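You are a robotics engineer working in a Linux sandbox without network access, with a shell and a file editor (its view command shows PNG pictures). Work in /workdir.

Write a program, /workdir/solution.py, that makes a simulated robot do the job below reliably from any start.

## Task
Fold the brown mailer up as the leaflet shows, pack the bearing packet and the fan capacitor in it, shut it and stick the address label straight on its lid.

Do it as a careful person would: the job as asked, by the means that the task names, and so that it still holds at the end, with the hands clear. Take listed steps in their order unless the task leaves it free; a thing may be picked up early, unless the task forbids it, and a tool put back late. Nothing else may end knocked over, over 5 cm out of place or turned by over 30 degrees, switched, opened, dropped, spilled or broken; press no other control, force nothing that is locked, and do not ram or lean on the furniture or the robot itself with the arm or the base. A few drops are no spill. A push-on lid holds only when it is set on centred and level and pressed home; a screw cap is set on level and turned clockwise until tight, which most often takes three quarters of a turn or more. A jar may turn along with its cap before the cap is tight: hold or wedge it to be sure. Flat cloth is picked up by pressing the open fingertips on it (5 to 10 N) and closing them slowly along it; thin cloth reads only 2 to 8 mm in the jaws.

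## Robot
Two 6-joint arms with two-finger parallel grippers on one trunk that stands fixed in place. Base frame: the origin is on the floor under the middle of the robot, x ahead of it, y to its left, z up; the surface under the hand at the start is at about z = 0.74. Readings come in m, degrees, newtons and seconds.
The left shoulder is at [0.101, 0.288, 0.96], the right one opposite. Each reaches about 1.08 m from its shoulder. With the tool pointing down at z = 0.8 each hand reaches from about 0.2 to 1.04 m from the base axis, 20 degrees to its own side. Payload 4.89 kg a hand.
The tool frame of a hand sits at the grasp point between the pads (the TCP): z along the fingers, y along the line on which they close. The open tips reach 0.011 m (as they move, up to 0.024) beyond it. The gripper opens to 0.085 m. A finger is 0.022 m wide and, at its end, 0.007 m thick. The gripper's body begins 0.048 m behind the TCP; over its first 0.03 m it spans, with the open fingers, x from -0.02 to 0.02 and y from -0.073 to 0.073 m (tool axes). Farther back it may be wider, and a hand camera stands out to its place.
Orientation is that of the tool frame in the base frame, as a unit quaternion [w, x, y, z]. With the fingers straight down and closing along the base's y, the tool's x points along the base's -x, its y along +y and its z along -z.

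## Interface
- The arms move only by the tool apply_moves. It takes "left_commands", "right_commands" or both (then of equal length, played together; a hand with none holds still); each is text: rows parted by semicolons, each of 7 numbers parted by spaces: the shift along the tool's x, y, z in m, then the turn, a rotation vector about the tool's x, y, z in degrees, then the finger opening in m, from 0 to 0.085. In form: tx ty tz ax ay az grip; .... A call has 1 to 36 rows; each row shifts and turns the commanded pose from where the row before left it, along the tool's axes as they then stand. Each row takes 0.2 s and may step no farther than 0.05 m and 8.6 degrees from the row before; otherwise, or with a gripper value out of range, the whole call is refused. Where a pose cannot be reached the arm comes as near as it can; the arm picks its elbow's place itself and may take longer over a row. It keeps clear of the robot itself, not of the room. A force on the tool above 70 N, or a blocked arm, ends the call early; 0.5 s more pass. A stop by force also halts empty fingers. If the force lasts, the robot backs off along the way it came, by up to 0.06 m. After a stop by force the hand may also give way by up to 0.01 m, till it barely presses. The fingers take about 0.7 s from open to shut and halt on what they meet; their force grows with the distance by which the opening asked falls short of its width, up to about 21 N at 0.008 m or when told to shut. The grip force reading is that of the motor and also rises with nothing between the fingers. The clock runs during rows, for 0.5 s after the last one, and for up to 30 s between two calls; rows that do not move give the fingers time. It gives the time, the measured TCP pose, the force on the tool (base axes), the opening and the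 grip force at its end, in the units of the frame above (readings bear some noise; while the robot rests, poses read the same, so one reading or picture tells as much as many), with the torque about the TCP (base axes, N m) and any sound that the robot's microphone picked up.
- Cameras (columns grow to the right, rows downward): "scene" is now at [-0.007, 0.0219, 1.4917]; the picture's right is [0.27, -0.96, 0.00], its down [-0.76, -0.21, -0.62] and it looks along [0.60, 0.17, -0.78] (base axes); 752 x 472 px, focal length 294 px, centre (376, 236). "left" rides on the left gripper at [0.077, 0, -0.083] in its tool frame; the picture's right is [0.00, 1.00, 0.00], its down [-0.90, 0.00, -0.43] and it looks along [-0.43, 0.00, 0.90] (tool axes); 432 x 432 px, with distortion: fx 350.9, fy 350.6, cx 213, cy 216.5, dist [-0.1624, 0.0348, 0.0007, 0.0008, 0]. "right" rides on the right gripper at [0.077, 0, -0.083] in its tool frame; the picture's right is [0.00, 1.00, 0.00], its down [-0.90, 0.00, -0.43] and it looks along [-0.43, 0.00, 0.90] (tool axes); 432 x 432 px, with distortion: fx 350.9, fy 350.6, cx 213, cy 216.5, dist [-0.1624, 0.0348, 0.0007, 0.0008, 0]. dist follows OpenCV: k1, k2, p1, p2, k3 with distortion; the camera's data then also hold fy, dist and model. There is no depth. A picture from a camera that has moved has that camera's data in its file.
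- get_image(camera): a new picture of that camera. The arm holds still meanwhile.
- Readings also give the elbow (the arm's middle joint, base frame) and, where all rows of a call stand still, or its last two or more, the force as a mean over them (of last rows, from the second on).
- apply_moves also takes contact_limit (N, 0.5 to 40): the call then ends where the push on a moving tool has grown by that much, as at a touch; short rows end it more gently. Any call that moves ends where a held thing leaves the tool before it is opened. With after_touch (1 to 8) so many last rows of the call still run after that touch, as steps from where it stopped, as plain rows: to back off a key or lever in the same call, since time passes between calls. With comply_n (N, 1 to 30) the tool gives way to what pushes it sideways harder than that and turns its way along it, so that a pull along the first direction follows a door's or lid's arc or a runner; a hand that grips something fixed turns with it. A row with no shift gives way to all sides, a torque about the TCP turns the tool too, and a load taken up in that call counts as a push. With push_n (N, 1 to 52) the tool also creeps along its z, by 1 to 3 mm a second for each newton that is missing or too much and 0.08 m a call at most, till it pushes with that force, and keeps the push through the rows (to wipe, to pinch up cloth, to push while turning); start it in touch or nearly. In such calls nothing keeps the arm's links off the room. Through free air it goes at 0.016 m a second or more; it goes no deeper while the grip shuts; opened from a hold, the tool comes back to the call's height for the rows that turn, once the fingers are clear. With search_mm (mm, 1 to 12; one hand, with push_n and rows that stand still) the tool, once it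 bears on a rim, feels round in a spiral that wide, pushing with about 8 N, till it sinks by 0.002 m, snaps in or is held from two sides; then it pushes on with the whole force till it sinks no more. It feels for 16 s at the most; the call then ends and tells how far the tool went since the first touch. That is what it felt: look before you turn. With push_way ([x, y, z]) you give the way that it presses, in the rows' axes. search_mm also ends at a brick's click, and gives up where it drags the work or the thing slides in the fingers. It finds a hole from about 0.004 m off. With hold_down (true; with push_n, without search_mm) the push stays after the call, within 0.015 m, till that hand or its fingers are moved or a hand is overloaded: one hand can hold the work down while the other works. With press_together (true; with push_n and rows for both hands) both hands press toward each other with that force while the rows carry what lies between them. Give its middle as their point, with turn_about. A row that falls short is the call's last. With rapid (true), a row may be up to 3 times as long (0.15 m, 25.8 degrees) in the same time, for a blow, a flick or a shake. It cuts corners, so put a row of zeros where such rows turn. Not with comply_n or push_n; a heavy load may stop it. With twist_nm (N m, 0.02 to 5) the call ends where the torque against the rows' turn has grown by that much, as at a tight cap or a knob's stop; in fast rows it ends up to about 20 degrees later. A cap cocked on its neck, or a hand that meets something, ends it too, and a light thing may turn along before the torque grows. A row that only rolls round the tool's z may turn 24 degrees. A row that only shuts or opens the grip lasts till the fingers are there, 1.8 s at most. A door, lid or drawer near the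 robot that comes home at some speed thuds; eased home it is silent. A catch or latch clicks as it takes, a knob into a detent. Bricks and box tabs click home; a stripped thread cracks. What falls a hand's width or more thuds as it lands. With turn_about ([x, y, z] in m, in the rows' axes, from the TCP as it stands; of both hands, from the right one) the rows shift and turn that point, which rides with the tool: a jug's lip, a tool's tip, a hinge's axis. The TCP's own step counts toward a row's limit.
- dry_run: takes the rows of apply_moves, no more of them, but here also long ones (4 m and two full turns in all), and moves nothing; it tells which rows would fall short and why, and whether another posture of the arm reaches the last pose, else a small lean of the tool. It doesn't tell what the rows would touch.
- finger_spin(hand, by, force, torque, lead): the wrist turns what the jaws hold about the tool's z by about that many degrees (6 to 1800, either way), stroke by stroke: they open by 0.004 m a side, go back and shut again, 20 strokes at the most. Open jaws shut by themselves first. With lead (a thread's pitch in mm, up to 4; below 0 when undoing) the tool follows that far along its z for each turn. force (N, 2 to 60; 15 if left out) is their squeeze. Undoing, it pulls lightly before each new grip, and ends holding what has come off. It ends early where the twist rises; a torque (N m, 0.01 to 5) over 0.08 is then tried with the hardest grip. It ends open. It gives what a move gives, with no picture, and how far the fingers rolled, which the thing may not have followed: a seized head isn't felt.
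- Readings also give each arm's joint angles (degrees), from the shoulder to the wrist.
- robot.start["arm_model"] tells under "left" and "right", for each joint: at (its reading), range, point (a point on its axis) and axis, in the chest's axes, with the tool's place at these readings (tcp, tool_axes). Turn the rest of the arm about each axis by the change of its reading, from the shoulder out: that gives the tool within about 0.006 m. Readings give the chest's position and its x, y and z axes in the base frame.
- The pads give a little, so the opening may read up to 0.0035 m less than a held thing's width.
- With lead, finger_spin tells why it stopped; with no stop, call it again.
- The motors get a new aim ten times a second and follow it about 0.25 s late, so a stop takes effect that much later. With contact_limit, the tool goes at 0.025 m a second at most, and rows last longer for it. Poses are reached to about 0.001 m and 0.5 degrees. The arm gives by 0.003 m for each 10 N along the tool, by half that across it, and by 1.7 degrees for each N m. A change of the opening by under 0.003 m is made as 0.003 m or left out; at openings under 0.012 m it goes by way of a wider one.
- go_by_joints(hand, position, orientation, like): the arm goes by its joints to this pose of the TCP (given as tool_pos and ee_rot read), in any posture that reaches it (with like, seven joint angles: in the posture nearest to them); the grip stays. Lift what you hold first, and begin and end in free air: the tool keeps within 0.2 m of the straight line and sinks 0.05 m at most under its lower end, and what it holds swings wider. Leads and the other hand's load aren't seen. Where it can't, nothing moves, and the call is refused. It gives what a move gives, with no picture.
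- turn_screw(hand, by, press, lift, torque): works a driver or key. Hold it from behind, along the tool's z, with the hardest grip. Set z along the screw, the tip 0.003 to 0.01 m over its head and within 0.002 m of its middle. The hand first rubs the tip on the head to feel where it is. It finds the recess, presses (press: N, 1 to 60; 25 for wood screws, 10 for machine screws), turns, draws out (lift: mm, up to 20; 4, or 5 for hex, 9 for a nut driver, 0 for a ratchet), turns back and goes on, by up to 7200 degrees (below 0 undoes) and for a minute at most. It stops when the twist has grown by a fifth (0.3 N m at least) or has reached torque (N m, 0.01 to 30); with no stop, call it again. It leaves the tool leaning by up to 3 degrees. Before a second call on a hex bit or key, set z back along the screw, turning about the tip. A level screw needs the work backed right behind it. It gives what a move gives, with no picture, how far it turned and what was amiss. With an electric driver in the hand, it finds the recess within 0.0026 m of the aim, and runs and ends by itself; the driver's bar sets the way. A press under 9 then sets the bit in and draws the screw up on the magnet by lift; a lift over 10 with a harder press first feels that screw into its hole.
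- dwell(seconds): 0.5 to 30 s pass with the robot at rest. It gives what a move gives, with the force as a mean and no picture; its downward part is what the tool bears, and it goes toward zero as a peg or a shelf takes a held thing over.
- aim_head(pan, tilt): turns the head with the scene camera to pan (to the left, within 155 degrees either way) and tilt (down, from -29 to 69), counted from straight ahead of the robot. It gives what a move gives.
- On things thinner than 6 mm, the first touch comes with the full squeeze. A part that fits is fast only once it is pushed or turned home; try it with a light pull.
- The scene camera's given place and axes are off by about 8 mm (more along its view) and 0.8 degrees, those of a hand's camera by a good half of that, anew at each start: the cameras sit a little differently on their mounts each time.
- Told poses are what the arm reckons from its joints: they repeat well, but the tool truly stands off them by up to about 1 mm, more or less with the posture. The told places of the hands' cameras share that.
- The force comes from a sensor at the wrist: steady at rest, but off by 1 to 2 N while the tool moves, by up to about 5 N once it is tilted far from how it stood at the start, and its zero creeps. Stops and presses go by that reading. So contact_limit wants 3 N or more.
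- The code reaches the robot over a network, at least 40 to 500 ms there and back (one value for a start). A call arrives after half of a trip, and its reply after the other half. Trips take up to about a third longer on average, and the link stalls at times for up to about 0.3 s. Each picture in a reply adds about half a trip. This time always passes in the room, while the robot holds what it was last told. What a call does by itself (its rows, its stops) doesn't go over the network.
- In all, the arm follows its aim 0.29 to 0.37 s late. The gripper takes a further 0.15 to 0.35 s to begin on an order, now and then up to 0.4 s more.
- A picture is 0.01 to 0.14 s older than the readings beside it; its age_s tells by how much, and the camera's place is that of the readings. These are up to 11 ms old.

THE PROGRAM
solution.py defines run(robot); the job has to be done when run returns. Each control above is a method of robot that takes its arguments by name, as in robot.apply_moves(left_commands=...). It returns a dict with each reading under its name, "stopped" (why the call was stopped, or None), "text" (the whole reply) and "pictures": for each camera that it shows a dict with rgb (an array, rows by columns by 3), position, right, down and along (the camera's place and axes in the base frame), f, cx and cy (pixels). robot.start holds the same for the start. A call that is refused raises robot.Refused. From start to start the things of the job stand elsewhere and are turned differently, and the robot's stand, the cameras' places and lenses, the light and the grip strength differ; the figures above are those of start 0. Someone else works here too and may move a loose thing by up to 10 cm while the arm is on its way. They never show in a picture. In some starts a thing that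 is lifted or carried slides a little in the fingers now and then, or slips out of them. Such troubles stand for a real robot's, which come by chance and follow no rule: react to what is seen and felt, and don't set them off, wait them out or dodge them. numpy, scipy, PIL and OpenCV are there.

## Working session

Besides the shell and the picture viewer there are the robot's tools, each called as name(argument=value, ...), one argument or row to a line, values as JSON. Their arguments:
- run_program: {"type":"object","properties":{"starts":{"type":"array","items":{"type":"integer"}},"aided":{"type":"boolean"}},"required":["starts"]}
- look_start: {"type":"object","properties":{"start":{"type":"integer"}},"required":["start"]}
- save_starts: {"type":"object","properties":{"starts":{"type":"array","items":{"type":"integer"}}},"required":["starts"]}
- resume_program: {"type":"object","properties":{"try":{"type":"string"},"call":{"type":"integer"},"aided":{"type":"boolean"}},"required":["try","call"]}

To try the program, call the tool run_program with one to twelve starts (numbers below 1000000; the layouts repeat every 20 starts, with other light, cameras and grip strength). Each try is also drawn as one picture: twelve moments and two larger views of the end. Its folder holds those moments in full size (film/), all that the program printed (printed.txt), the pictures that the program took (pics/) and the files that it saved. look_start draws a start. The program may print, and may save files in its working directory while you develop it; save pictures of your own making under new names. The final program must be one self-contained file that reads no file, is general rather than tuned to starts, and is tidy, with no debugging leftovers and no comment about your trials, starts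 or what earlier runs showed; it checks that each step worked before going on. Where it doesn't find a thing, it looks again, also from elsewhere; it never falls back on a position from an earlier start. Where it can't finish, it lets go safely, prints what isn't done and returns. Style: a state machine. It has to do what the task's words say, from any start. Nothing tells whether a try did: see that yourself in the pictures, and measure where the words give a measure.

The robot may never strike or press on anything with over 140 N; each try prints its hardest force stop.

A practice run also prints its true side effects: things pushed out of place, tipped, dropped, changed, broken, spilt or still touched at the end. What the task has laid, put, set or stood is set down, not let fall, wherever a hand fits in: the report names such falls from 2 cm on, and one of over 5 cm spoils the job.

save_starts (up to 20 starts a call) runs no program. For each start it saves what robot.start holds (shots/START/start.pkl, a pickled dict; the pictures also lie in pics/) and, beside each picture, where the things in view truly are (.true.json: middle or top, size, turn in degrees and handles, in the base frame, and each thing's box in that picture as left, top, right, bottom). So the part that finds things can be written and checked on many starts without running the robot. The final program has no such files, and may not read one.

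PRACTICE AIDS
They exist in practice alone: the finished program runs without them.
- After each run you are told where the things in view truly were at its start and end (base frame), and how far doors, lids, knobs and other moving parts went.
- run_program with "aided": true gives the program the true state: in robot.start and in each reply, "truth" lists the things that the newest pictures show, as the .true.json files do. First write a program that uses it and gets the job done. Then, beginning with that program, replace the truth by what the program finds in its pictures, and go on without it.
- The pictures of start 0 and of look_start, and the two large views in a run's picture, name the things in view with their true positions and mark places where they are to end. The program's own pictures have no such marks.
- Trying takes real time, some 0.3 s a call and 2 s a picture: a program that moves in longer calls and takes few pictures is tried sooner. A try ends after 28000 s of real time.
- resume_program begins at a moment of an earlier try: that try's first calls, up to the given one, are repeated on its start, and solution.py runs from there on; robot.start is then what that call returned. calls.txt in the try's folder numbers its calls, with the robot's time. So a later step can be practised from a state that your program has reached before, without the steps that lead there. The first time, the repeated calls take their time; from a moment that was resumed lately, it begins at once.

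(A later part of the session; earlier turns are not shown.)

```bash
cd /workdir; cat dev/src/e_job.py
```

```text
# ---------------------------------------------------------------- the job

BASE = Frame()
CAMERAS = ("scene", "left", "right")
HAND_CAMERA_ERROR = (4, 4, 5, 0.5, 0.5, 0.5, 0.5)
SCENE_CAMERA_ERROR = (8, 8, 12, 0.8, 0.8, 0.8, 0.5)
PLACE_SPREAD = {"x": 20, "y": 20, "yaw": 10}
GRIP_HEIGHT, CARRY_HEIGHT = 8.0, 85.0
LABEL_HEIGHT, LABEL_PLACE = 70.0, -21.0
EARS = [(name, side) for side in SIDES for name in ("front ear", "back ear")]


def lid_point(slope, out, v=0.0, below=0.0):
    """A point `out` from the lid's hinge and `below` its plane, with the lid at a slope over the opening."""
    return LID_HINGE + vec(-out * cos(slope) - below * sin(slope), v, out * sin(slope) - below * cos(slope))


class Job:
    """A state machine. Each state is a method that returns the name of the next."""

    MOST_VISITS, MOST_TROUBLES = 12, 5

    def __init__(self, robot):
        self.arms = Arms(robot)
        self.mounts = {camera: np.zeros(7) for camera in CAMERAS}
        self.gains = {camera: np.ones(3) for camera in CAMERAS}
        chest = 1000 * np.array(robot.start["chest position"])
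        self.shoulders = {side: chest + 1000 * np.array(robot.start["arm_model"][HAND[side]]["point"][0])
                          for side in SIDES}
        self.state = "survey"
        self.visits, self.troubles = Counter(), Counter()
        self.table = None
        self.site = None
        self.mailer = None
        self.goods = {}
        self.locked = set()
        self.packed = set()
        self.fallen = set()
        self.label = None
        self.stationed = False
        self.pressed_home = False
        self.label_grip = None
        self.labelled = False

    def run(self):
        while self.state != "done":
            self.visits[self.state] += 1
            stuck = self.state != "inspect" and self.visits[self.state] > self.MOST_VISITS
            if stuck or self.troubles[self.state] >= self.MOST_TROUBLES:
                print(f"Gave up at '{self.state}'. Not done: {', '.join(self.left_to_do())}.")
                break
            try:
                self.state = getattr(self, self.state)()
            except (Trouble, ValueError) as trouble:
                print(f"{self.state}: {trouble}")
                self.troubles[self.state] += 1
                self.let_go()
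                self.state = "inspect" if self.label else "survey"
        self.release_label()
        self.let_go()

    def left_to_do(self):
        parts = {"folding": len(self.locked) == 2, **{f"packing the {name}": name in self.packed for name in GOODS},
                 "shutting": self.is_shut(), "labelling": self.labelled}
        return [part for part, done in parts.items() if not done]

    def let_go(self):
        """Frees the hands and takes them out of the way. One that pins the card down goes last."""
        arms = self.arms
        for side in sorted(SIDES, key=lambda side: arms.force(side)[2]):
            arms.resume_from_reading(side)
            try:
                if arms.width(side) > 1.5:
                    arms.move({side: [Pose(grip=min(arms.width(side) + 14, OPEN), rows=4)]})
                arms.rise([side], 30)
                self.stand_aside([side])
            except Trouble as trouble:
                print(f"letting go: {trouble}")

    # ------------------------------------------------------------ looking

    @property
    def frame(self):
        return Frame.of(self.mailer)

    @property
    def depth(self):
        """How far the middle of the mailer's bottom lies behind the table's edge."""
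        return self.table.place_of(self.mailer)[0]

    def angle(self, hinge):
        return self.mailer.get(hinge, 0.0)

    def is_shut(self):
        return self.pressed_home and self.angle("tuck") > 65 and self.slope < 12

    def look(self, *cameras):
        return [View(self.arms.call("get_image", camera=camera)["pictures"][camera], self.mounts[camera],
                     self.gains[camera]) for camera in cameras]

    def go_over(self, poses, slack=150):
        """Takes hands to poses by a way that leads over everything on the table."""
        height = TABLE + (275 if self.mailer and self.angle("back") > 10 and not self.is_shut() else 170)

        def aloft(side, point):
            shoulder = self.shoulders[side][:2]
            share = min(1, EASY_REACH / np.linalg.norm(point[:2] - shoulder))
            return point if point[2] > height - 5 else vec(*shoulder + share * (point[:2] - shoulder), height)

        self.arms.travel({side: [Pose(aloft(side, self.arms.point(side))), pose._replace(point=aloft(side, pose.point)),
                                 pose._replace(rows=2)] for side, pose in poses.items()}, slack=150)
        self.arms.check_places(poses, slack)

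    def stretch(self, state):
        """How far a thing is from the shoulder of the hand that is nearest to it."""
        return np.linalg.norm((state["x"], state["y"]) - self.shoulders[self.nearest_hand(state)][:2])

    def stand_aside(self, sides=SIDES):
        self.go_over({side: tip(BASE, (480, side * 520, 290), lean(), OPEN) for side in sides})

    def descend(self, poses):
        """Lowers open hands round something, and stops short if a fingertip comes down on it."""
        for side in poses:
            self.arms.resume_from_reading(side)
        self.arms.move({side: [pose] for side, pose in poses.items()}, step=4, contact_limit=8)

    def view_mailer(self, tilt=38):
        """Pictures of the mailer from the front and from both sides."""
        frame = Frame(self.mailer["x"], self.mailer["y"], self.table.yaw)
        self.go_over({side: gaze(frame, vec(15, 0, 50), 430, -side * 90, tilt) for side in SIDES})
        return self.look(*CAMERAS)

    def find_mailer(self, views):
        """Brings the mailer's place and angles up to date, also if it has been moved."""
        spreads = {**PLACE_SPREAD, **{hinge: 6 for hinge in MAILER.panels if abs(self.angle(hinge)) > 1}}
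        if "back" in spreads:
            spreads.update(lid=10, tuck=6)
        if self.is_shut():
            spreads = PLACE_SPREAD
            self.mailer.update(front=90, back=90, lid=90, tuck=90)
        state = fit(MAILER, views, self.mailer, spreads)
        if agreement(MAILER, views, state) < 0.55:
            guess = search(MAILER, views, self.mailer, grid(140, 140, 10), np.arange(-45, 46, 5), 9)
            state = max(state, fit(MAILER, views, guess, spreads), key=lambda each: agreement(MAILER, views, each))
        if max(agreement(MAILER, [view], state, 2.5) for view in views) < 0.45:
            raise Trouble("the mailer is not to be seen as expected")
        self.mailer = state

    def confirm_mailer(self):
        """A last look from where the hands are, before they go down to the mailer."""
        before = self.frame
        self.find_mailer(self.look(*CAMERAS))
        if np.abs(before.place_of(self.mailer)).max() > 12:
            raise Trouble("the mailer has been moved")

    def check_fold(self, angles):
        """Looks whether hinges have come to the expected angles, or only part of the way."""
        views = self.view_mailer()
        spreads = {**PLACE_SPREAD, **dict.fromkeys(angles, 10)}
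        states = [fit(MAILER, views, {**self.mailer, **{hinge: self.angle(hinge) + share * (angle - self.angle(hinge))
                                                        for hinge, angle in angles.items()}}, spreads, (14, 10, 6, 4, 3))
                  for share in (1, 0.75, 0.5, 0)]
        scores = vec(*(coverage(MAILER, views, state) for state in states))
        scores[0] += 0.2 * np.ptp(scores)
        self.mailer = states[scores.argmax()]
        self.find_mailer(views)
        return self.next_step()

    def find_good(self, name):
        """Spots a good on the table; if the head's camera does not show it, the hands' cameras look too."""
        shape = GOODS[name].shape
        state = spot(shape, self.look("scene"), self.table)
        for side, across in itertools.product(SIDES, (150, 450)):
            if state is None:
                self.stand_aside([-side])
                self.go_over({side: gaze(self.table, vec(200, side * across, 0), 520, 0, 15)})
                state = spot(shape, self.look(HAND[side], "scene"), self.table)
        if state is None:
            raise Trouble(f"the {name} is not to be seen")
        self.goods[name] = state

    def find_label(self):
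        """Looks for the label where it was last seen, and else on all that stands on the table."""
        if self.label and self.look_for_label(self.label):
            return
        islands = sorted(self.survey_site().islands(), key=lambda state: np.hypot(state["x"], state["y"]))
        if not any(self.look_for_label(state) for state in islands if np.hypot(state["x"], state["y"]) < 1100):
            raise Trouble("the label is not to be seen")

    def look_for_label(self, near):
        """Tells whether the label lies near a place. Its u points away from its free end, which faces the robot."""
        side = self.nearest_hand(near)
        self.go_over({side: gaze(Frame(near["x"], near["y"]), LABEL_HEIGHT * UP, 330, 0, 25)})
        views = self.look(HAND[side])
        state = search(LABEL, views, {**near, "z": LABEL_HEIGHT}, grid(120, 120, 5), np.arange(0, 180, 6), 4)
        state = fit(LABEL, views, state, PLACE_SPREAD)
        if agreement(LABEL, views, state, 2) < 0.5:
            return False
        self.label = {**state, "yaw": wrap(state["yaw"], 180)}
        return True

    def survey_site(self):
        self.stand_aside()
        views = self.look(*CAMERAS)
        self.find_mailer(views[:1])
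        for name in GOODS.keys() - self.packed:
            state = spot(GOODS[name].shape, views, self.table)
            if state:
                self.goods[name] = fit(GOODS[name].shape, views, state, PLACE_SPREAD, (4, 3, 3))
            else:
                self.find_good(name)
        return Site(self.table, views, self.mailer, {name: self.goods[name] for name in GOODS.keys() - self.packed})

    # ------------------------------------------------------------ states: finding the way

    def survey(self):
        """Finds the blank, sets the cameras right by it, and finds the table's edge."""
        self.stand_aside()
        if self.visits["survey"] > 1:
            self.arms.call("aim_head", pan=20 * (-1) ** self.visits["survey"], tilt=50)
        views = self.look("scene")
        state = search(MAILER, views, BASE.state(650), grid(300, 450, 25), np.arange(0, 360, 10), 18)
        state = search(MAILER, views, state, grid(24, 24, 6), np.arange(-9, 10, 3), 7)
        middle = Frame(*Frame.of(state).point(BALANCE * ALONG)[:2])
        for outward, distance, yaw, tilt in ((170, 380, 60, 5), (130, 330, 0, 15), (0, 480, -75, 25)):
            self.go_over({side: gaze(middle, vec(-30, side * outward, 0), distance, side * yaw, tilt) for side in SIDES})
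            views += self.look("left", "right")
        errors = []
        for camera, mount in self.mounts.items():
            mount[:] = 0
            errors.append((mount, SCENE_CAMERA_ERROR if camera == "scene" else HAND_CAMERA_ERROR))
        state = fit(MAILER, views, state, PLACE_SPREAD, (30, 20, 12, 8, 5, 4, 3, 3), errors)
        if agreement(MAILER, views, state) < 0.55:
            raise Trouble("the blank is not to be seen")
        edge = search(TABLE_EDGE, views[:1], middle.state(-170), grid(200, 0, 4), np.arange(-20, 21), 8)
        edge = fit(TABLE_EDGE, views, edge, {"x": 20, "yaw": 5})
        if agreement(TABLE_EDGE, views, edge) < 0.3:
            raise Trouble("the table's edge is not to be seen")
        for camera, mount in self.mounts.items():
            self.gains[camera] *= colour_gain([view for view in views if view.mount is mount], state)
        self.mailer = state
        self.table = Frame.of(edge)
        self.find_label()
        return "bring_to_edge"

    def inspect(self):
        try:
            self.find_mailer(self.view_mailer())
        except Trouble:
            self.stand_aside()
            views = self.look("scene")
            self.mailer = search(MAILER, views, self.mailer, grid(300, 400, 16), np.arange(-60, 61, 10), 12)
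            self.find_mailer(views)
            self.find_mailer(self.view_mailer())
        return self.next_step()

    def next_step(self):
        """The first step of the job that is not yet done."""
        if len(self.locked) < 2:
            return self.next_fold()
        if self.slope > 70 and (self.depth < BOX_DEPTH - 15 or len(self.packed) == len(GOODS) and not self.stationed):
            return "move_box"
        if len(self.packed) < len(GOODS):
            return "pack"
        if not self.is_shut():
            return "shut_lid" if self.slope < 62 else "fold_wings"
        if not self.labelled:
            return "lay_label" if self.label_grip else "peel_label"
        return "press_label"

    def next_fold(self):
        """The next step toward the tray. A wall that later folds build on is bent again only if it has sunk far."""
        off, skew = self.depth - OVERHANG_DEPTH, abs(wrap(self.mailer["yaw"] - self.table.yaw))
        if self.angle("back") < 10 and not (-5 < off < 3 and skew < 1.2):
            return "bring_to_edge"
        if not (-16 < off < 20 and skew < 8):
            return "square_up"
        if not self.locked:
            if self.angle("back") < (79 if self.angle("front") < 30 else 60):
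                return "fold_back_wall"
            if self.angle("front") < (79 if max(map(self.angle, EARS)) < 30 else 60):
                return "fold_front_wall"
            if min(map(self.angle, EARS)) < 65:
                return "fold_ears"
        return "fold_side_wall" if self.flap_depth < self.flap_limit else "square_up"

    @property
    def open_side(self):
        return RIGHT if LEFT in self.locked else LEFT

    @property
    def flap_depth(self):
        """How far the middle of the next side flap's end lies behind the table's edge."""
        return self.table.local(self.frame.point(self.open_side * 230 * ACROSS))[0]

    @property
    def flap_limit(self):
        """The depth up to which a finger fits under the flap's corner. A failed try makes it stricter."""
        return 28.5 - 4 * min(self.troubles["fold_side_wall"], 2)

    # ------------------------------------------------------------ states: sliding the blank to the edge

    def bring_to_edge(self):
        """Slides the blank, a stroke at a time, till it juts over the edge with its lid away from it."""
        site = self.site = self.survey_site()
        u, v, yaw = self.table.place_of(self.mailer)
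        pushable = abs(yaw) < 15 and CORNER[1] * abs(sin(yaw)) - 4 < u - OVERHANG_DEPTH < 115
        handy = [name for name, state in site.goods.items()
                 if self.stretch(state) < EASY_REACH and not self.is_on_blank(state)]
        roomy = len(handy) == len(site.goods) and folding_room(site, handy, vec(v))[0] > 0
        if pushable and roomy and abs(self.mailer["y"] - 40) < 175:
< truncated lines 314-692 >
...ace(grip=None if spare is None else good.length + spare)

    def pick(self, side, name):
        """Grips a good across its length and lifts it a little."""
        arms, shape, in_box = self.arms, GOODS[name].shape, self.is_in_box(self.goods[name])
        spare = 12 if in_box else 24

        def over(z, spare, rows=1):
            return self.gripping(name, self.grip_frame(side, name), (z + CARD * in_box) * UP, spare, rows)

        self.go_over({side: over(55, spare)}, slack=6)
        if not in_box:
            views = self.look(HAND[side])
            state = fit(shape, views, self.goods[name], PLACE_SPREAD, (20, 12, 8, 5))
            if agreement(shape, views, state, 3) < 0.3:
                raise Trouble(f"the {name} is not where it was")
            self.goods[name] = state
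        arms.travel({side: [over(26, spare, 2)]})
        self.descend({side: over(0, spare)})
        arms.move({side: [over(0, 8, 2), over(0, -9, 5)]})
        self.carry(side, name, [over(25, None, 4)])

    def holds(self, side, name):
        return abs(self.arms.width(side) - GOODS[name].length) < 5

    def carry(self, side, name, way):
        """Takes a good along a way, and checks at each bend that it is still in the fingers."""
        for pose in way:
            if self.holds(side, name):
                self.arms.travel({side: [pose]}, step=25)
        if not self.holds(side, name):
            self.fallen.add(name)
            raise Trouble(f"the {name} is not in the fingers")

    def carry_over(self, side, name, frame, place):
        """Carries a good to above a place, over the box's walls and round its upright lid."""
        goal = self.gripping(name, frame, vec(*place[:2], CARRY_HEIGHT), rows=2)
        start, end = (self.frame.local(point) for point in (self.arms.point(side), goal.point))
        bends = [start[:2]]
        if self.locked:
            outer, order = (start, 1) if abs(start[1]) + start[0] > abs(end[1]) + end[0] else (end, -1)
            flank = np.copysign(max(abs(outer[1]), 270), outer[1])
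            round_lid = [(outer[0], flank), (-30, flank)] if outer[0] > -30 else []
            bends += (round_lid + [(-30, 0)])[::order]
        way = [Pose(self.frame.point((*bend, end[2])), goal.axes if index else None) for index, bend in enumerate(bends)]
        self.carry(side, name, way + [goal])

    def set_down(self, side, name, frame, place, shove=0.0):
        """Lowers a good onto a place till it touches, slides it on along u by `shove` and lets it go."""
        arms = self.arms
        self.carry(side, name, [self.gripping(name, frame, place + 28 * UP, rows=5)])
        touched = arms.touch(side, self.gripping(name, frame, place - 4 * UP))
        height = arms.point(side)[2] - self.gripping(name, frame, place).point[2]
        if touched and height > (23 if self.packed else 12):
            raise Trouble(f"the {name} came down on something")
        if self.holds(side, name):
            self.fallen.discard(name)
        arms.move({side: [Pose(arms.point(side) + frame.axes @ (shove, 0, 0.7)),
                          Pose(grip=GOODS[name].length + 9.0, rows=4)]}, step=3)
        self.goods[name] = frame.state(place[0] + shove, place[1], 90)
        arms.rise([side], 110)

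    def put_on_table(self, side, name, frame):
        self.carry_over(side, name, frame, np.zeros(3))
        self.set_down(side, name, frame, np.zeros(3))

    def stow(self, side, name):
        berth = vec(*GOODS[name].berth, CARD)
        self.carry_over(side, name, self.frame, berth)
        self.confirm_mailer()
        self.carry(side, name, [self.gripping(name, self.frame, vec(*berth[:2], BOX_TOP + 10))])
        self.set_down(side, name, self.frame, berth, GOODS[name].shove)

    # ------------------------------------------------------------ states: shutting

    @property
    def slope(self):
        """The angle between the lid and the box's opening."""
        return 180 - self.angle("back") - self.angle("lid")

    def fold_wings(self):
        """Pinches both wings, folds them in and lowers the lid till the side walls trap them."""
        arms, start = self.arms, self.slope

        def on_wing(side, slope, angle, grip, out=80, rows=1):
            place = lid_point(slope, out, side * (WING_HINGE + 30 * cos(angle)), 30 * sin(angle))
            return tip(self.frame, place, lean_out(side, slope - 90, 0, angle - 90), max(grip, CARD), rows=rows)._replace(grip=grip)

        wings = {side: self.angle(("wing", side)) + 3 for side in SIDES}
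        self.go_over({side: on_wing(side, start, wings[side], 30, 150) for side in SIDES}, slack=6)
        arms.travel({side: [on_wing(side, start, wings[side], 30)] for side in SIDES}, step=15)
        arms.move({side: [on_wing(side, start, wings[side], 0, rows=6)] for side in SIDES})
        if not all(1.5 < arms.width(side) < 5 for side in SIDES):
            raise Trouble("the wings are not in the fingers")
        arms.move({side: [on_wing(side, max(start, 75), angle, 0) for angle in np.linspace(wings[side], 95, 19)]
                   for side in SIDES})
        arms.move({side: [on_wing(side, slope, 95 if slope > 45 else 91, 0) for slope in np.linspace(max(start, 75), 33, 13)]
                   for side in SIDES})
        arms.wait(6)
        arms.move({side: [on_wing(side, 33, 91, 14, out, 4) for out in (80, 135, 160)] for side in SIDES})
        arms.travel({side: [tip(self.frame, vec(-80, side * 170, 200), lean_out(side, -25, 15))] for side in SIDES})
        return self.check_fold({"lid": 37, ("wing", LEFT): 87, ("wing", RIGHT): 87})

    def shut_lid(self):
        """Bends the tuck flap, guides it in behind the front wall and presses the lid home."""
        if self.slope > 28:
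            self.bend_tuck(LEFT)
            self.guide_tuck(RIGHT)
        else:
            self.go_over({RIGHT: self.on_lid(RIGHT, 40)})
        self.press_lid(RIGHT)
        return self.check_fold({"lid": 180 - self.angle("back"), "tuck": 90})

    def on_lid(self, side, slope, gap=0.0):
        axes, normal = lean_out(side, 25, 15, -90), vec(sin(slope), 0, cos(slope))
        return tip(self.frame, lid_point(slope, 80, side * 40, -CARD / 2 - gap - tip_radius(axes, normal)), axes)

    def bend_tuck(self, side):
        """Pushes the tuck flap's edge toward the lid's hinge, with the other hand behind the box."""
        arms, frame = self.arms, self.frame
        backing = lean_out(-side, 25, 45)
        behind = vec(HALF_DEPTH + CARD / 2 + tip_radius(backing, ALONG), 0, 56)
        start, bent = self.slope, self.angle("tuck")

        def on_edge(slope, bend, gap=0.0):
            edge = lid_point(slope, LID + TUCK * cos(bend), below=TUCK * sin(bend))
            tilt = np.interp(bend, (0, 6, 22, 48, 75, 108), (0, 0, 8, 22, 36, 50))
            return tip(frame, edge, lean(slope + 7 - tilt), 40, at=(-PAD_HALF_WIDTH - gap, 0, -16))

        self.go_over({side: tip(frame, vec(-110, side * 60, 260), lean(10), 40),
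                      -side: tip(frame, vec(60, -side * 170, 200), lean_out(-side, 10, 30))})
        arms.travel({side: [on_edge(start, bent, 40), on_edge(start, bent, 10)._replace(rows=3)],
                     -side: [tip(frame, vec(110, -side * 100, 130), backing), tip(frame, behind + 15 * ALONG, backing),
                             tip(frame, behind, backing, rows=4)]})
        free = arms.force(side)
        chord = frame.axes @ vec(-cos(start), 0, sin(start))
        for gap in np.arange(7.5, -12, -1.5):
            arms.move({side: [on_edge(start, bent, gap)]})
            if (arms.force(side) - free) @ chord > (5 if bent < 20 else 2):
                break
        else:
            raise Trouble("the tuck flap's edge is not to be felt")
        path = ((48, 3), (42, 4), (37, 6), (39, 22), (41, 35), (42, 48), (42, 60), (42, 75), (41, 90), (40, 100), (39, 108))
        arms.move({side: [on_edge(slope, bend, gap * max(0, 1 - bend / 90) - 0.5) for slope, bend in path if bend > bent]},
                  step=5)
        arms.wait(3)

    def guide_tuck(self, side):
        """Lowers the lid while the other hand's finger, on the front wall, serves as a shoehorn."""
        arms, frame = self.arms, self.frame

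        def shoehorn(tilt, u=-55.0, z=61.0, rows=1):
            return tip(frame, vec(u, 0, z), lean(tilt), 40, at=(-PAD_HALF_WIDTH, 0, 0), rows=rows)

        arms.move({-side: [shoehorn(-2, z=70, rows=4), shoehorn(-2, rows=4)]})
        arms.travel({side: [tip(frame, vec(110, side * 40, 130), lean_out(side, 25, 35, -20)),
                            self.on_lid(side, 50, 25), self.on_lid(side, 45)]})
        for slope, tilt in ((35, -4), (28, -8), (20, -12), (12, -12)):
            arms.move({side: [self.on_lid(side, slope)], -side: [shoehorn(tilt)]}, step=4)
            if np.linalg.norm(arms.force(side)) > 25:
                raise Trouble("the tuck flap jams")
        arms.move({-side: [shoehorn(-12, -68, 72, 4), tip(frame, vec(-110, -side * 60, 140), lean(-10), 40)]})

    def press_lid(self, side):
        """Presses the lid down till it stops, and feels whether that is level with the walls."""
        arms = self.arms
        arms.move({side: [self.on_lid(side, slope) for slope in (12, 6, 2)]}, step=3)
        arms.touch(side, self.on_lid(side, -8), 6)
        self.pressed_home = arms.point(side)[2] < self.on_lid(side, -1).point[2]
        arms.wait(5)
        arms.move({side: [self.on_lid(side, 8), self.on_lid(side, 30)]}, step=5)

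    # ------------------------------------------------------------ states: labelling

    @staticmethod
    def pinching(side, turn):
        """The axes of a hand with one finger above the label's end and one below, turned in the label's plane."""
        return rotation(vec(sin(30), 0, cos(30)) * turn) @ lean_out(side, -60, 0, -90)

    def peel_label(self):
        """Peels the label off its feeder by its free end, from straight ahead if the arm has room for that."""
        self.find_label()
        arms, frame, side = self.arms, Frame.of(self.label), self.nearest_hand(self.label)

        def at(u, z, grip, rows=1):
            return tip(frame, vec(u, 0, z), self.pinching(side, turn), grip, rows=rows)

        for turn in side * vec(0, 15, 28, -28):
            if arms.can_follow(side, [at(-100, 200, 34), at(-100, 120, 34), at(-70, 70, 34), at(-29, 75, 34)]):
                break
        self.go_over({side: at(-90, 130, 34)}, slack=6)
        if agreement(LABEL, self.look(HAND[side]), self.label, 4) < 0.3:
            raise Trouble("the label has been moved")
        arms.travel({side: [at(-62, 75, 34, 3), at(-29, 75, 34, 8)]})
        arms.move({side: [at(-29, 75, grip, 2) for grip in (28, 22, 16, 10, 0, 0, 0)]})
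        self.label_grip = side, turn
        arms.kept_shut.add(side)
        arms.move({side: [at(-29, 84, 0, 5), at(-35, 112, 0, 10), at(-60, 160, 0, 8)]})
        return "lay_label"

    def look_at_held_label(self, side, turn):
        """Holds the label over the lid. Tells the hand's turn that sets it straight, and its shift in the fingers."""
        for yaw, tilt in ((90, 12), (120, 30), (90, 45)):
            frame, pinch = self.frame, vec(-15, LABEL_PLACE, 130)
            self.go_over({side: tip(frame, pinch, self.pinching(side, turn)),
                          -side: gaze(frame, vec(15, LABEL_PLACE, 110), 280, side * yaw, tilt)})
            views = self.look(HAND[-side])
            hanging = {**frame.state(*pinch[:2]), "z": pinch[2], "pitch": LABEL_DROOP}
            state = search(HELD_LABEL, views, hanging, grid(20, 20, 4), (0,), 4)
            state = fit(HELD_LABEL, views, state, {"x": 10, "y": 10, "pitch": 5, "label": 10}, (20, 12, 8, 5, 4, 3))
            if agreement(HELD_LABEL, views, state, 2.5) > 0.45:
                self.find_mailer(views)
                u, v, _ = frame.place_of(state) - pinch * (1, 1, 0)
                return turn - state["label"], rotation(-UP * state["label"]) @ vec(u / cos(LABEL_DROOP), v, 0)
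        self.release_label()
        raise Trouble("the label is not in the fingers")

    def release_label(self):
        self.label_grip = None
        self.arms.kept_shut.clear()

    def lay_label(self):
        """Sets the label's far end on the lid, pins it with the other hand and draws the fingers off it."""
        side = self.label_grip[0]
        turn, shift = self.look_at_held_label(*self.label_grip)
        arms, frame = self.arms, self.frame
        pressing, free = lean_out(-side, 15, 15, -90), LABEL_FREE - 1 + shift[0]

        def at(z, grip=0.0, back=0.0, rows=3):
            z += 0.1 * abs(turn)
            u = 45 - np.sqrt(free ** 2 - min(z - BOX_TOP, 0.75 * free) ** 2) - back
            return tip(frame, vec(u, LABEL_PLACE - shift[1], z), self.pinching(side, turn), grip, rows=rows)

        def on_lid(z):
            return tip(frame, vec(25, LABEL_PLACE, z + tip_radius(pressing, UP)), pressing)

        arms.travel({side: [at(z) for z in (130, 120, 110, 100, 90, 80, 75)]})
        arms.travel({-side: [tip(frame, vec(50, LABEL_PLACE - side * 30, 170), pressing), on_lid(BOX_TOP + 8)]})
        arms.touch(-side, on_lid(BOX_TOP - 8))
        arms.bear_down(-side, 7)
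        self.release_label()
        self.labelled = True
        arms.move({side: [at(78, 8, 0, 4), at(78, 8, 12, 4), at(78, 8, 30, 6), at(100, 8, 70, 6)]})
        arms.rise([-side], 30)
        self.stand_aside([side])
        return "press_label"

    def find_stuck_label(self):
        """The label's place on the lid."""
        for tilt in (38, 48):
            views = self.view_mailer(tilt)
            self.find_mailer(views)
            state = {**self.frame.state(0, LABEL_PLACE), "z": BOX_TOP - 1}
            state = search(STUCK_LABEL, views[1:], state, grid(40, 40, 4), np.arange(-30, 31, 5), 4)
            state = fit(STUCK_LABEL, views[1:], state, PLACE_SPREAD)
            if max(agreement(STUCK_LABEL, [view], state, 2.5) for view in views[1:]) > 0.55:
                return state
        self.labelled = False
        raise Trouble("the label is not on the lid")

    def press_label(self):
        """Dabs the label on all over, and checks how it lies."""
        arms, frame = self.arms, Frame.of(self.find_stuck_label())

        def over(u, z, grip, rows=1):
            return tip(frame, vec(u, 0, BOX_TOP + z), lean(), grip, rows=rows)

        self.stand_aside([RIGHT])
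        self.go_over({LEFT: over(36, 25, 10)})
        for grip, u in itertools.product((10, 42), (36, 18, 0, -18, -36)):
            arms.travel({LEFT: [over(u, 6, grip, 4)]})
            arms.touch(LEFT, over(u, -9, grip))
            arms.rise([LEFT], 10)
        skew = self.frame.place_of(self.find_stuck_label())[2]
        if abs(skew) > 5:
            print(f"The label is stuck on, but {abs(skew):.0f} degrees off straight.")
        return "done" if self.check_fold({"lid": 90}) == "press_label" else "inspect"


def run(robot):
    Job(robot).run()
```

```bash
cd /workdir; sed -n 312,694p dev/src/e_job.py
```

```text
        roomy = len(handy) == len(site.goods) and folding_room(site, handy, vec(v))[0] > 0
        if pushable and roomy and abs(self.mailer["y"] - 40) < 175:
            goal = np.linspace((u, v, yaw), (OVERHANG_DEPTH - PLAY, v, 0), 12)
            self.slide(PUSH, [self.table.state(*place) for place in goal])
            return "inspect"
        for count in range(len(handy), -1, -1):
            for staying in itertools.combinations(handy, count):
                strokes = plan_slide(site, self.mailer, staying, self.shoulders)
                if strokes and count < len(site.goods):
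                    self.park(min(site.goods.keys() - staying, key=lambda name: site.goods[name]["x"]), site, strokes)
                elif strokes:
                    self.slide(*strokes[0])
                if strokes:
                    return "bring_to_edge"
        raise Trouble("there is no room to turn the blank")

    def is_on_blank(self, state):
        place = tuple(self.frame.place_of(state)[:2])
        return any(cv2.pointPolygonTest(np.float32(panel.outline), place, True) > -28
                   for panel in MAILER.panels.values())

    def slide(self, cage, states):
        """Sets the fingertips into two corners of the blank and leads it through these states."""
        arms = self.arms
        axes = lean(yaw=0 if abs(cage.easy) < 90 else 180)

        def fingers(state, side, height, gap=0.0, rows=1):
            corner = cage.corners[side]
            return tip(Frame.of(state), corner + gap * np.sign(corner) + height * UP, axes, rows=rows)

        self.go_over({side: fingers(self.mailer, side, 50, 4) for side in SIDES}, slack=6)
        self.confirm_mailer()
        arms.travel({side: [fingers(self.mailer, side, 8, 4, 3)] for side in SIDES})
        for side in SIDES:
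            over_table = self.table.local(arms.point(side))[0] > 0
            if not (over_table and arms.touch(side, fingers(self.mailer, side, -4, 4), 3)):
                arms.move({side: [fingers(self.mailer, side, 0, 4, 3)]})
        way, stops, stop = [dict(self.mailer), *states], 0, ""
        while way and stops < 25:
            heights = {side: arms.point(side)[2] - fingers(way[0], side, 0).point[2] for side in SIDES}
            if max(heights.values()) > CARD - 1:
                break
            # A fingertip has to bear on the table, or it rides up on the card. One that snags is eased for a step.
            press = {side: -0.4 if HAND[side] in stop else 1.0 for side in SIDES}
            try:
                arms.move({side: [fingers(way[0], side, max(heights[side], -1) - press[side], rows=2)] for side in SIDES},
                          step=10)
                self.mailer.update(way.pop(0))
                stop = ""
            except Trouble as trouble:
                stops, stop = stops + 1, str(trouble)
        arms.rise(SIDES, 60)

    def park(self, name, site, strokes):
        side = self.nearest_hand(site.goods[name])
        place = plan_parking(site, name, strokes, self.shoulders[side])
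        self.look_closely(side, name)
        self.pick(side, name)
        self.put_on_table(side, name, Frame.of(self.table.state(*place)))

    def nearest_hand(self, state):
        return LEFT if state["y"] > 0 else RIGHT

    # ------------------------------------------------------------ states: folding the tray

    def hold(self, side, u, v, axes, force=30, start=110):
        """Pins the card to the table with a fingertip."""
        touch = vec(u, v, CARD - 1 + tip_radius(axes, UP))
        self.arms.travel({side: [tip(self.frame, vec(u, v, start), axes), tip(self.frame, touch + 12 * UP, axes)]})
        self.arms.travel({side: [tip(self.frame, touch, axes, rows=4)]})
        self.arms.bear_down(side, force)

    def fold_back_wall(self):
        """Tips the blank over the edge to get a finger under the lid, then overbends the back wall."""
        arms, frame, edge = self.arms, self.frame, -self.depth
        tipping, pressing = lean(-12, 0, 90), lean(10, 10, -110)

        def seesaw(angle):
            normal = vec(-sin(angle), 0, cos(angle))
            place = vec(edge - 80 * cos(angle), -40, -80 * sin(angle))
            return tip(frame, place + normal * (CARD + tip_radius(tipping, normal)), tipping)

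        def behind(angle, out):
            """A point `out` from the bottom along the back wall and the sagging lid, and the normal there."""
            sag = angle + max(out - WALL, 0) / 12
            place = vec(HALF_DEPTH, 0, CARD / 2) + min(out, WALL) * vec(cos(angle), 0, sin(angle))
            return place + max(out - WALL, 0) * vec(cos(sag), 0, sin(sag)), vec(sin(sag), 0, -cos(sag))

        def under_wing(angle):
            place, normal = behind(angle, 135)
            gap = np.interp(angle, (20, 40, 60, 80), (22, 18, 14, 11))
            return tip(frame, place + 108 * ACROSS + gap * normal, lean(0, 65, 90 - angle))

        def on_back(angle, out, v, axes):
            place, normal = behind(angle, out)
            return tip(frame, place + v * ACROSS + normal * (CARD / 2 + tip_radius(axes, normal)), axes)

        scooping = lean(0, 65, 70)
        self.go_over({RIGHT: tip(frame, vec(edge - 80, -40, 60), tipping), LEFT: tip(frame, vec(185, 200, 120), scooping)})
        arms.travel({RIGHT: [seesaw(-8)], LEFT: [tip(frame, vec(185, 180, 30), scooping)]})
        arms.travel({RIGHT: [seesaw(angle) for angle in range(-6, 21, 2)]})
        arms.travel({LEFT: [tip(frame, vec(185, 108, 30), scooping)]}, step=20)
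        arms.travel({RIGHT: [*map(seesaw, range(18, -9, -2)), tip(frame, vec(edge - 80, -40, 100), tipping)]})
        self.hold(RIGHT, 10, -60, lean(-20, -20, 30))
        arms.travel({LEFT: [under_wing(angle) for angle in (*range(20, 91, 5), *range(85, 34, -5))]})
        arms.rise([RIGHT], 90)
        self.hold(RIGHT, -5, -150, lean(0, -30, 90))
        rising = [under_wing(angle) for angle in range(40, 126, 5)]
        sliding = [on_back(125, 125, 70, lean(5, 48, -65)), on_back(125, 100, 35, lean(10, 25, -100)),
                   on_back(125, 70, 10, pressing), on_back(125, 48, 0, pressing)]
        bending = [on_back(angle, 48, 0, pressing) for angle in range(130, 161, 5)]
        arms.travel({LEFT: rising})
        arms.move({LEFT: sliding}, step=15)
        arms.move({LEFT: bending}, step=3)
        arms.wait(8)
        arms.move({LEFT: (rising[5:] + sliding + bending)[::-1]}, step=15)
        arms.travel({LEFT: [Pose(arms.point(LEFT) + frame.axes @ (0, 100, 50))]})
        arms.rise([RIGHT], 150)
        return self.check_fold({"back": 88, ("wing", LEFT): 8, **{("back ear", side): -16 for side in SIDES}})

    def fold_front_wall(self):
        """Lifts the front wall from below, where it juts over the edge, and overbends it."""
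        arms, frame = self.arms, self.frame
        lifting, holding, v = lean(-13), lean(-10, 25), -40

        def on_wall(angle, gap=0.0):
            out, deep = (60.4, np.interp(angle, (0, 30, 90), (21, 17, 13.4))) if angle <= 105 else (47, 0)
            place = vec(-HALF_DEPTH - out * cos(angle) - CARD / 2 * sin(angle) - gap, v,
                        CARD / 2 + out * sin(angle) - CARD / 2 * cos(angle))
            return tip(frame, place, lifting, at=(-PAD_HALF_WIDTH, 0, -deep))

        self.go_over({LEFT: tip(frame, vec(-20, 90, 170), holding), RIGHT: tip(frame, vec(-146, v - 40, 170), lifting)})
        arms.travel({RIGHT: [tip(frame, vec(-146, v, 60), lifting), tip(frame, vec(-140, v, -19), lifting)]})
        self.hold(LEFT, 15, 60, holding, 35)
        arms.travel({RIGHT: [on_wall(0, 2), on_wall(0, -0.5)]}, step=4)
        arms.move({RIGHT: [on_wall(angle) for angle in (5, 10, 20, 40)]}, step=4)
        arms.move({RIGHT: [on_wall(angle) for angle in range(45, 136, 5)]}, step=8)
        arms.move({RIGHT: [on_wall(155)]}, step=2)
        arms.wait(8)
        arms.move({RIGHT: [*map(on_wall, range(155, 69, -5)), tip(frame, vec(-100, v, 100), lifting)]})
        arms.rise([LEFT], 100)
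        return self.check_fold({"front": 88, **{("front ear", side): -18 for side in SIDES}})

    def fold_ears(self):
        """Sweeps the two ears of one side inward, well past their place."""
        arms, frame = self.arms, self.frame
        side = min(EARS, key=lambda ear: self.angle(ear) > 65)[1]
        holding, waiting = lean_out(-side, -12, 12), lean_out(side, 0, 20)
        self.go_over({side: tip(frame, vec(-40, side * 210, 170), waiting),
                      -side: tip(frame, vec(-15, -side * 40, 170), holding)})
        self.hold(-side, 8, -side * 15, holding, start=130)
        for end, wall in ((-1, "front"), (1, "back")):
            self.sweep_ear(side, end, self.angle(wall))
        arms.rise([-side], 130)
        return self.check_fold({("front ear", side): 83, ("back ear", side): 83})

    def sweep_ear(self, side, end, wall):
        arms, frame = self.arms, self.frame
        upward, inward, outward = vec(end * cos(wall), 0, sin(wall)), vec(-end * sin(wall), 0, cos(wall)), side * ACROSS

        def hand(angle):
            if end > 0:
                return lean_out(side, *blend(angle, {0: (10, 45, 30), 90: (-4, 48, 0), 145: (-6, 50, 0)}))
            return lean_out(side, *blend(angle, {0: (0, slant), 55: ((20 - slant) / 3, 20), 100: (0, 20)}))

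        def on_ear(angle, gap=0.0, height=None):
            height = height or np.interp(angle, (0, 90, 145), (27 - slant / 4, 28, 13))
            normal = outward * sin(angle) - inward * cos(angle)
            place = vec(end * HALF_DEPTH, side * EAR_HINGE, CARD / 2) + height * upward
            place += 40 * (outward * cos(angle) + inward * sin(angle))
            return tip(frame, place + normal * (CARD / 2 + gap + tip_radius(hand(angle), normal)), hand(angle))

        # Close to the robot the arm has room at a front ear only if the hand slants less.
        for slant in (20, 8, -4, -14):
            places = [(115, 215, 110), (112, 190, 25)] if end > 0 else [(-105, 130, 110)]
            approach = [tip(frame, vec(u, side * v, z), hand(0)) for u, v, z in places] + [on_ear(-22, 9)]
            if end > 0 or arms.can_follow(side, approach + [on_ear(angle) for angle in range(0, 151, 15)]):
                break
        arms.travel({side: approach})
        arms.travel({side: [on_ear(angle) for angle in range(-20, 91, 10)]})
        arms.move({side: [on_ear(angle) for angle in (100, 110, 120, 130, 140, 145)]})
        arms.wait(4)
        arms.move({side: [on_ear(angle, height=13) for angle in range(145, 79, -10)] + [on_ear(70, 5, 13)]})
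        arms.travel({side: [Pose(arms.point(side) + frame.axes @ (0, side * 70, 100))]})

    def fold_side_wall(self):
        """Raises a side flap, rolls it over the ears and presses its tabs into the bottom."""
        arms, frame = self.arms, self.frame
        side = self.open_side
        lifting = lean_out(side, 0, 35)
        reaching = lifting @ rotation(10 * ACROSS)
        spot_u, spot_v, holding = (6, 40, (-8, 12, -90)) if self.locked else (2, 30, (-10, 12, -40))
        holding = lean_out(-side, *holding)
        clear = -np.clip(self.flap_depth + 28, 52, 58)

        def under_flap(angle):
            outward, normal = vec(0, side * cos(angle), sin(angle)), vec(0, side * sin(angle), -cos(angle))
            hinge = vec(np.interp(angle, (15, 85), (clear, 0)), side * HALF_WIDTH, CARD / 2)
            if angle <= 55:
                at = (0, -side * 2 * PAD, -np.interp(angle, (0, 55), (26, 22)))
                return tip(frame, hinge + 132 * outward + CARD / 2 * normal, reaching if angle < 50 else lifting, at=at)
            return tip(frame, hinge + 110 * outward + (CARD / 2 + np.interp(angle, (55, 90), (13, 7))) * normal, lifting)

        def rolling(angle, grip=60.0):
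            """The inner finger on the inner wall, which stands at this angle from flat."""
            axes = lean_out(side, 0, np.interp(angle, (90, 180, 220), (35, 15, 0)))
            top = np.clip((angle - 90) / 2, 0, 90)
            normal = vec(0, side * sin(angle), -cos(angle))
            place = vec(0, side * (HALF_WIDTH - 6.7 * sin(top) + 45 * cos(angle)), 64.6 + 6.7 * cos(top) + 45 * sin(angle))
            place += normal * (CARD / 2 + PAD / 2 * abs(normal @ axes[:, 1]))
            return tip(frame, place, axes, grip, at=(0, -side * (grip + PAD) / 2, 0))

        def astride(grip, z, tilt=0, rows=4):
            """The outer finger's pad on the outer wall."""
            return tip(frame, vec(0, side * 100.2, z), lean_out(side, 0, tilt), grip, (0, side * grip / 2, 0), rows)

        self.go_over({side: tip(frame, vec(clear, side * 250, 140), reaching),
                      -side: tip(frame, vec(-15, -side * 70, 170), holding)})
        self.hold(-side, spot_u, -side * spot_v, holding, start=130)
        arms.travel({side: [tip(frame, vec(clear - 4, side * 252, 15), reaching)]})
        self.descend({side: tip(frame, vec(clear - 4, side * 252, -20), reaching)})
        arms.travel({side: [under_flap(0)]}, step=20)
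        arms.move({side: [under_flap(angle) for angle in range(5, 86, 5)]}, step=20)
        arms.move({side: [rolling(80, grip) for grip in (12, 24, 36, 48, 60, 60, 60)]})
        arms.move({side: [rolling(angle) for angle in range(85, 181, 5)]})
        arms.move({side: [astride(60, 50, 14, 2), astride(55, 48, 12)]})
        free = arms.force(side)[2]
        for way in (((50, 43, 8), (44, 38, 4)), ((36, 33), (28, 30)), ((24, 29), (24, 22), (27, 16))):
            arms.move({side: [astride(*pose) for pose in way]})
            if abs(arms.force(side)[2] - free) > 30:
                raise Trouble("the side wall jams")
        for squeeze in (7, 4, 0):
            if not self.has_clicked(side):
                arms.move({side: [astride(*pose) for pose in ((20, 16), (14, 17), (10, 18), (squeeze, 19), (12, 18), (22, 18))]})
        arms.move({side: [Pose(grip=30.0, rows=4)]})
        arms.rise([side], 75)
        if not self.has_clicked(side):
            arms.travel({side: [tip(frame, vec(0, side * 92, BOX_TOP + 12), lean(), rows=6)]})
            arms.touch(side, tip(frame, vec(0, side * 92, BOX_TOP - 10), lean()), 12)
            self.has_clicked(side)
        arms.rise(SIDES, 130)
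        return self.check_fold({("outer", side): 90, ("top", side): 83, ("inner", side): 97})

    def square_up(self):
        """Takes the half folded mailer by its front wall and sets it straight at the table's edge again."""
        arms, side, wall = self.arms, -self.nearest_hand(self.mailer), self.angle("front")
        if wall < 60:
            raise Trouble("the half folded mailer has left its place at the edge")

        def on_wall(state, out, grip, rows=1):
            place = vec(-HALF_DEPTH - out * cos(wall), 0, CARD / 2 + out * sin(wall))
            return tip(Frame.of(state), place, lean_out(side, wall - 90, 0, -90), grip, rows=rows)

        self.stand_aside([-side])
        self.go_over({side: on_wall(self.mailer, 90, 30)}, slack=6)
        self.descend({side: on_wall(self.mailer, 38, 30)})
        arms.move({side: [on_wall(self.mailer, 38, 0, 6)]})
        if not 1.5 < arms.width(side) < 5:
            raise Trouble("the front wall is not in the fingers")
        start = self.table.place_of(self.mailer)
        way = [self.table.state(*place) for place in np.linspace(start, (self.flap_limit - 7, start[1], 0), 12)]
        arms.move({side: [on_wall(state, 38, 0) for state in way] + [Pose(rows=3), Pose(grip=30.0, rows=4)]}, step=4)
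        self.mailer.update(way[-1])
        arms.rise([side], 60)
        return "inspect"

    def has_clicked(self, side):
        """Tells whether both tabs of a side wall have been heard to click home."""
        if side not in self.locked and self.arms.heard.count("click") >= 2:
            self.locked.add(side)
            self.arms.heard = ""
        return side in self.locked

    # ------------------------------------------------------------ states: packing

    def move_box(self):
        """Carries the open box by its side walls: first back from the edge, and once packed to its station."""
        arms = self.arms
        if len(self.packed) < len(GOODS):
            goal = self.table.state(BOX_DEPTH, self.table.place_of(self.mailer)[1])
        else:
            goal = plan_station(self.site, self.label, self.nearest_hand(self.label))

        def on_wall(state, side, z, grip, rows=1):
            return tip(Frame.of(state), vec(-5, side * 95.3, z), lean(), grip, rows=rows)

        self.go_over({side: on_wall(self.mailer, side, 90, 34) for side in SIDES}, slack=6)
        self.confirm_mailer()
        self.descend({side: on_wall(self.mailer, side, 36, 34) for side in SIDES})
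        arms.move({side: [on_wall(self.mailer, side, 36, 9, 5)._replace(grip=0.0)] for side in SIDES})
        if not all(6 < arms.width(side) < 13 for side in SIDES):
            raise Trouble("the side walls are not in the fingers")
        way = np.linspace(self.table.place_of(self.mailer), self.table.place_of(goal), 10)
        states = [(self.table.state(*place), 39) for place in way] + [(goal, 36)]
        arms.move({side: [on_wall(state, side, z, 9, 2)._replace(grip=0.0) for state, z in states] for side in SIDES})
        arms.move({side: [Pose(grip=34.0, rows=4)] for side in SIDES})
        self.mailer.update(goal)
        self.stationed = len(self.packed) == len(GOODS)
        arms.rise(SIDES, 80)
        return "inspect"

    def pack(self):
        """Looks what lies in the box already, and puts the next good in."""
        if self.visits["pack"] > 1:
            self.look_into_box()
        if self.packed & self.fallen:
            return "rearrange"
        if len(self.packed) == len(GOODS):
            return "inspect"
        name = next(name for name in GOODS if name not in self.packed)
        self.stand_aside()
        self.find_good(name)
        if self.is_in_box(self.goods[name]):
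            self.packed.add(name)
            return "pack"
        side = self.nearest_hand(self.goods[name])
        self.look_closely(side, name)
        self.pick(side, name)
        try:
            self.stow(side, name)
        except Trouble:
            if self.holds(side, name):
                self.put_on_table(side, name, self.grip_frame(side, name))
            raise
        return "pack"

    def rearrange(self):
        """Takes up a good that has slipped into the box, if the fingers fit round it, and sets it on its berth."""
        name = min(self.packed & self.fallen)
        self.fallen.remove(name)
        _, v, yaw = self.frame.place_of(self.grip_frame(LEFT, name).state())
        if abs(v) > 30 or abs(yaw) > 25:
            print(f"The {name} has slipped into the box and stays where it fell.")
            return "pack"
        self.packed.remove(name)
        self.pick(LEFT, name)
        self.set_down(LEFT, name, self.frame, vec(*GOODS[name].berth, CARD), GOODS[name].shove)
        return "pack"

    def is_in_box(self, state):
        return np.all(np.abs(self.frame.place_of(state)[:2]) < (HALF_DEPTH - 8, HALF_WIDTH - 16))

    def look_into_box(self):
        """Notes the goods that lie in the box. It looks from more sides while one that was put in is missing."""
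        self.stand_aside([RIGHT])
        for yaw, tilt in ((0, 5), (-90, 15), (45, 12)):
            self.go_over({LEFT: gaze(self.frame, 10 * UP, 330, yaw, tilt)})
            views = self.look("left")
            for name in GOODS.keys() - self.packed:
                shape, turns = GOODS[name].shape, np.arange(0, GOODS[name].period, 10)
                state = search(shape, views, {**self.frame.state(), "z": CARD}, grid(76, 76, 4), turns, 4)
                state = fit(shape, views, state, PLACE_SPREAD)
                if self.is_in_box(state) and agreement(shape, views, state, 2.5) > 0.35:
                    self.packed.add(name)
                    self.goods[name] = state
            if not any(self.is_in_box(self.goods[name]) for name in GOODS.keys() - self.packed):
                return

    def look_closely(self, side, name):
        """Brings a good's place on the table up to date with a hand's camera."""
        shape, state = GOODS[name].shape, self.goods[name]
        tilt = np.interp(self.stretch(state), (640, 900), (5, 45))
        self.go_over({side: gaze(Frame(state["x"], state["y"]), 10 * UP, 300, 0, tilt)})
        views = self.look(HAND[side])
        state = search(shape, views, state, grid(40, 40, 4), np.arange(0, GOODS[name].period, 10), 4)
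        state = fit(shape, views, state, PLACE_SPREAD)
        if agreement(shape, views, state, 2.5) < 0.4:
            raise Trouble(f"the {name} is not where it was")
        self.goods[name] = state

    def grip_frame(self, side, name):
        """Axes under a good whose v lies along its length, turned as suits the hand."""
        state = self.goods[name]
        return Frame(state["x"], state["y"], wrap(state["yaw"] + 90 + side * 20, GOODS[name].period) - side * 20)

    @staticmethod
    def gripping(name, frame, place, spare=None, rows=1):
        """The pose of a hand round a good that stands at a place, opened by `spare` more than its length."""
        good = GOODS[name]
        pose = tip(frame, place + GRIP_HEIGHT * UP, lean(good.lean), good.length, rows=rows)
        return pose._replace(grip=None if spare is None else good.length + spare)

    def pick(self, side, name):
```

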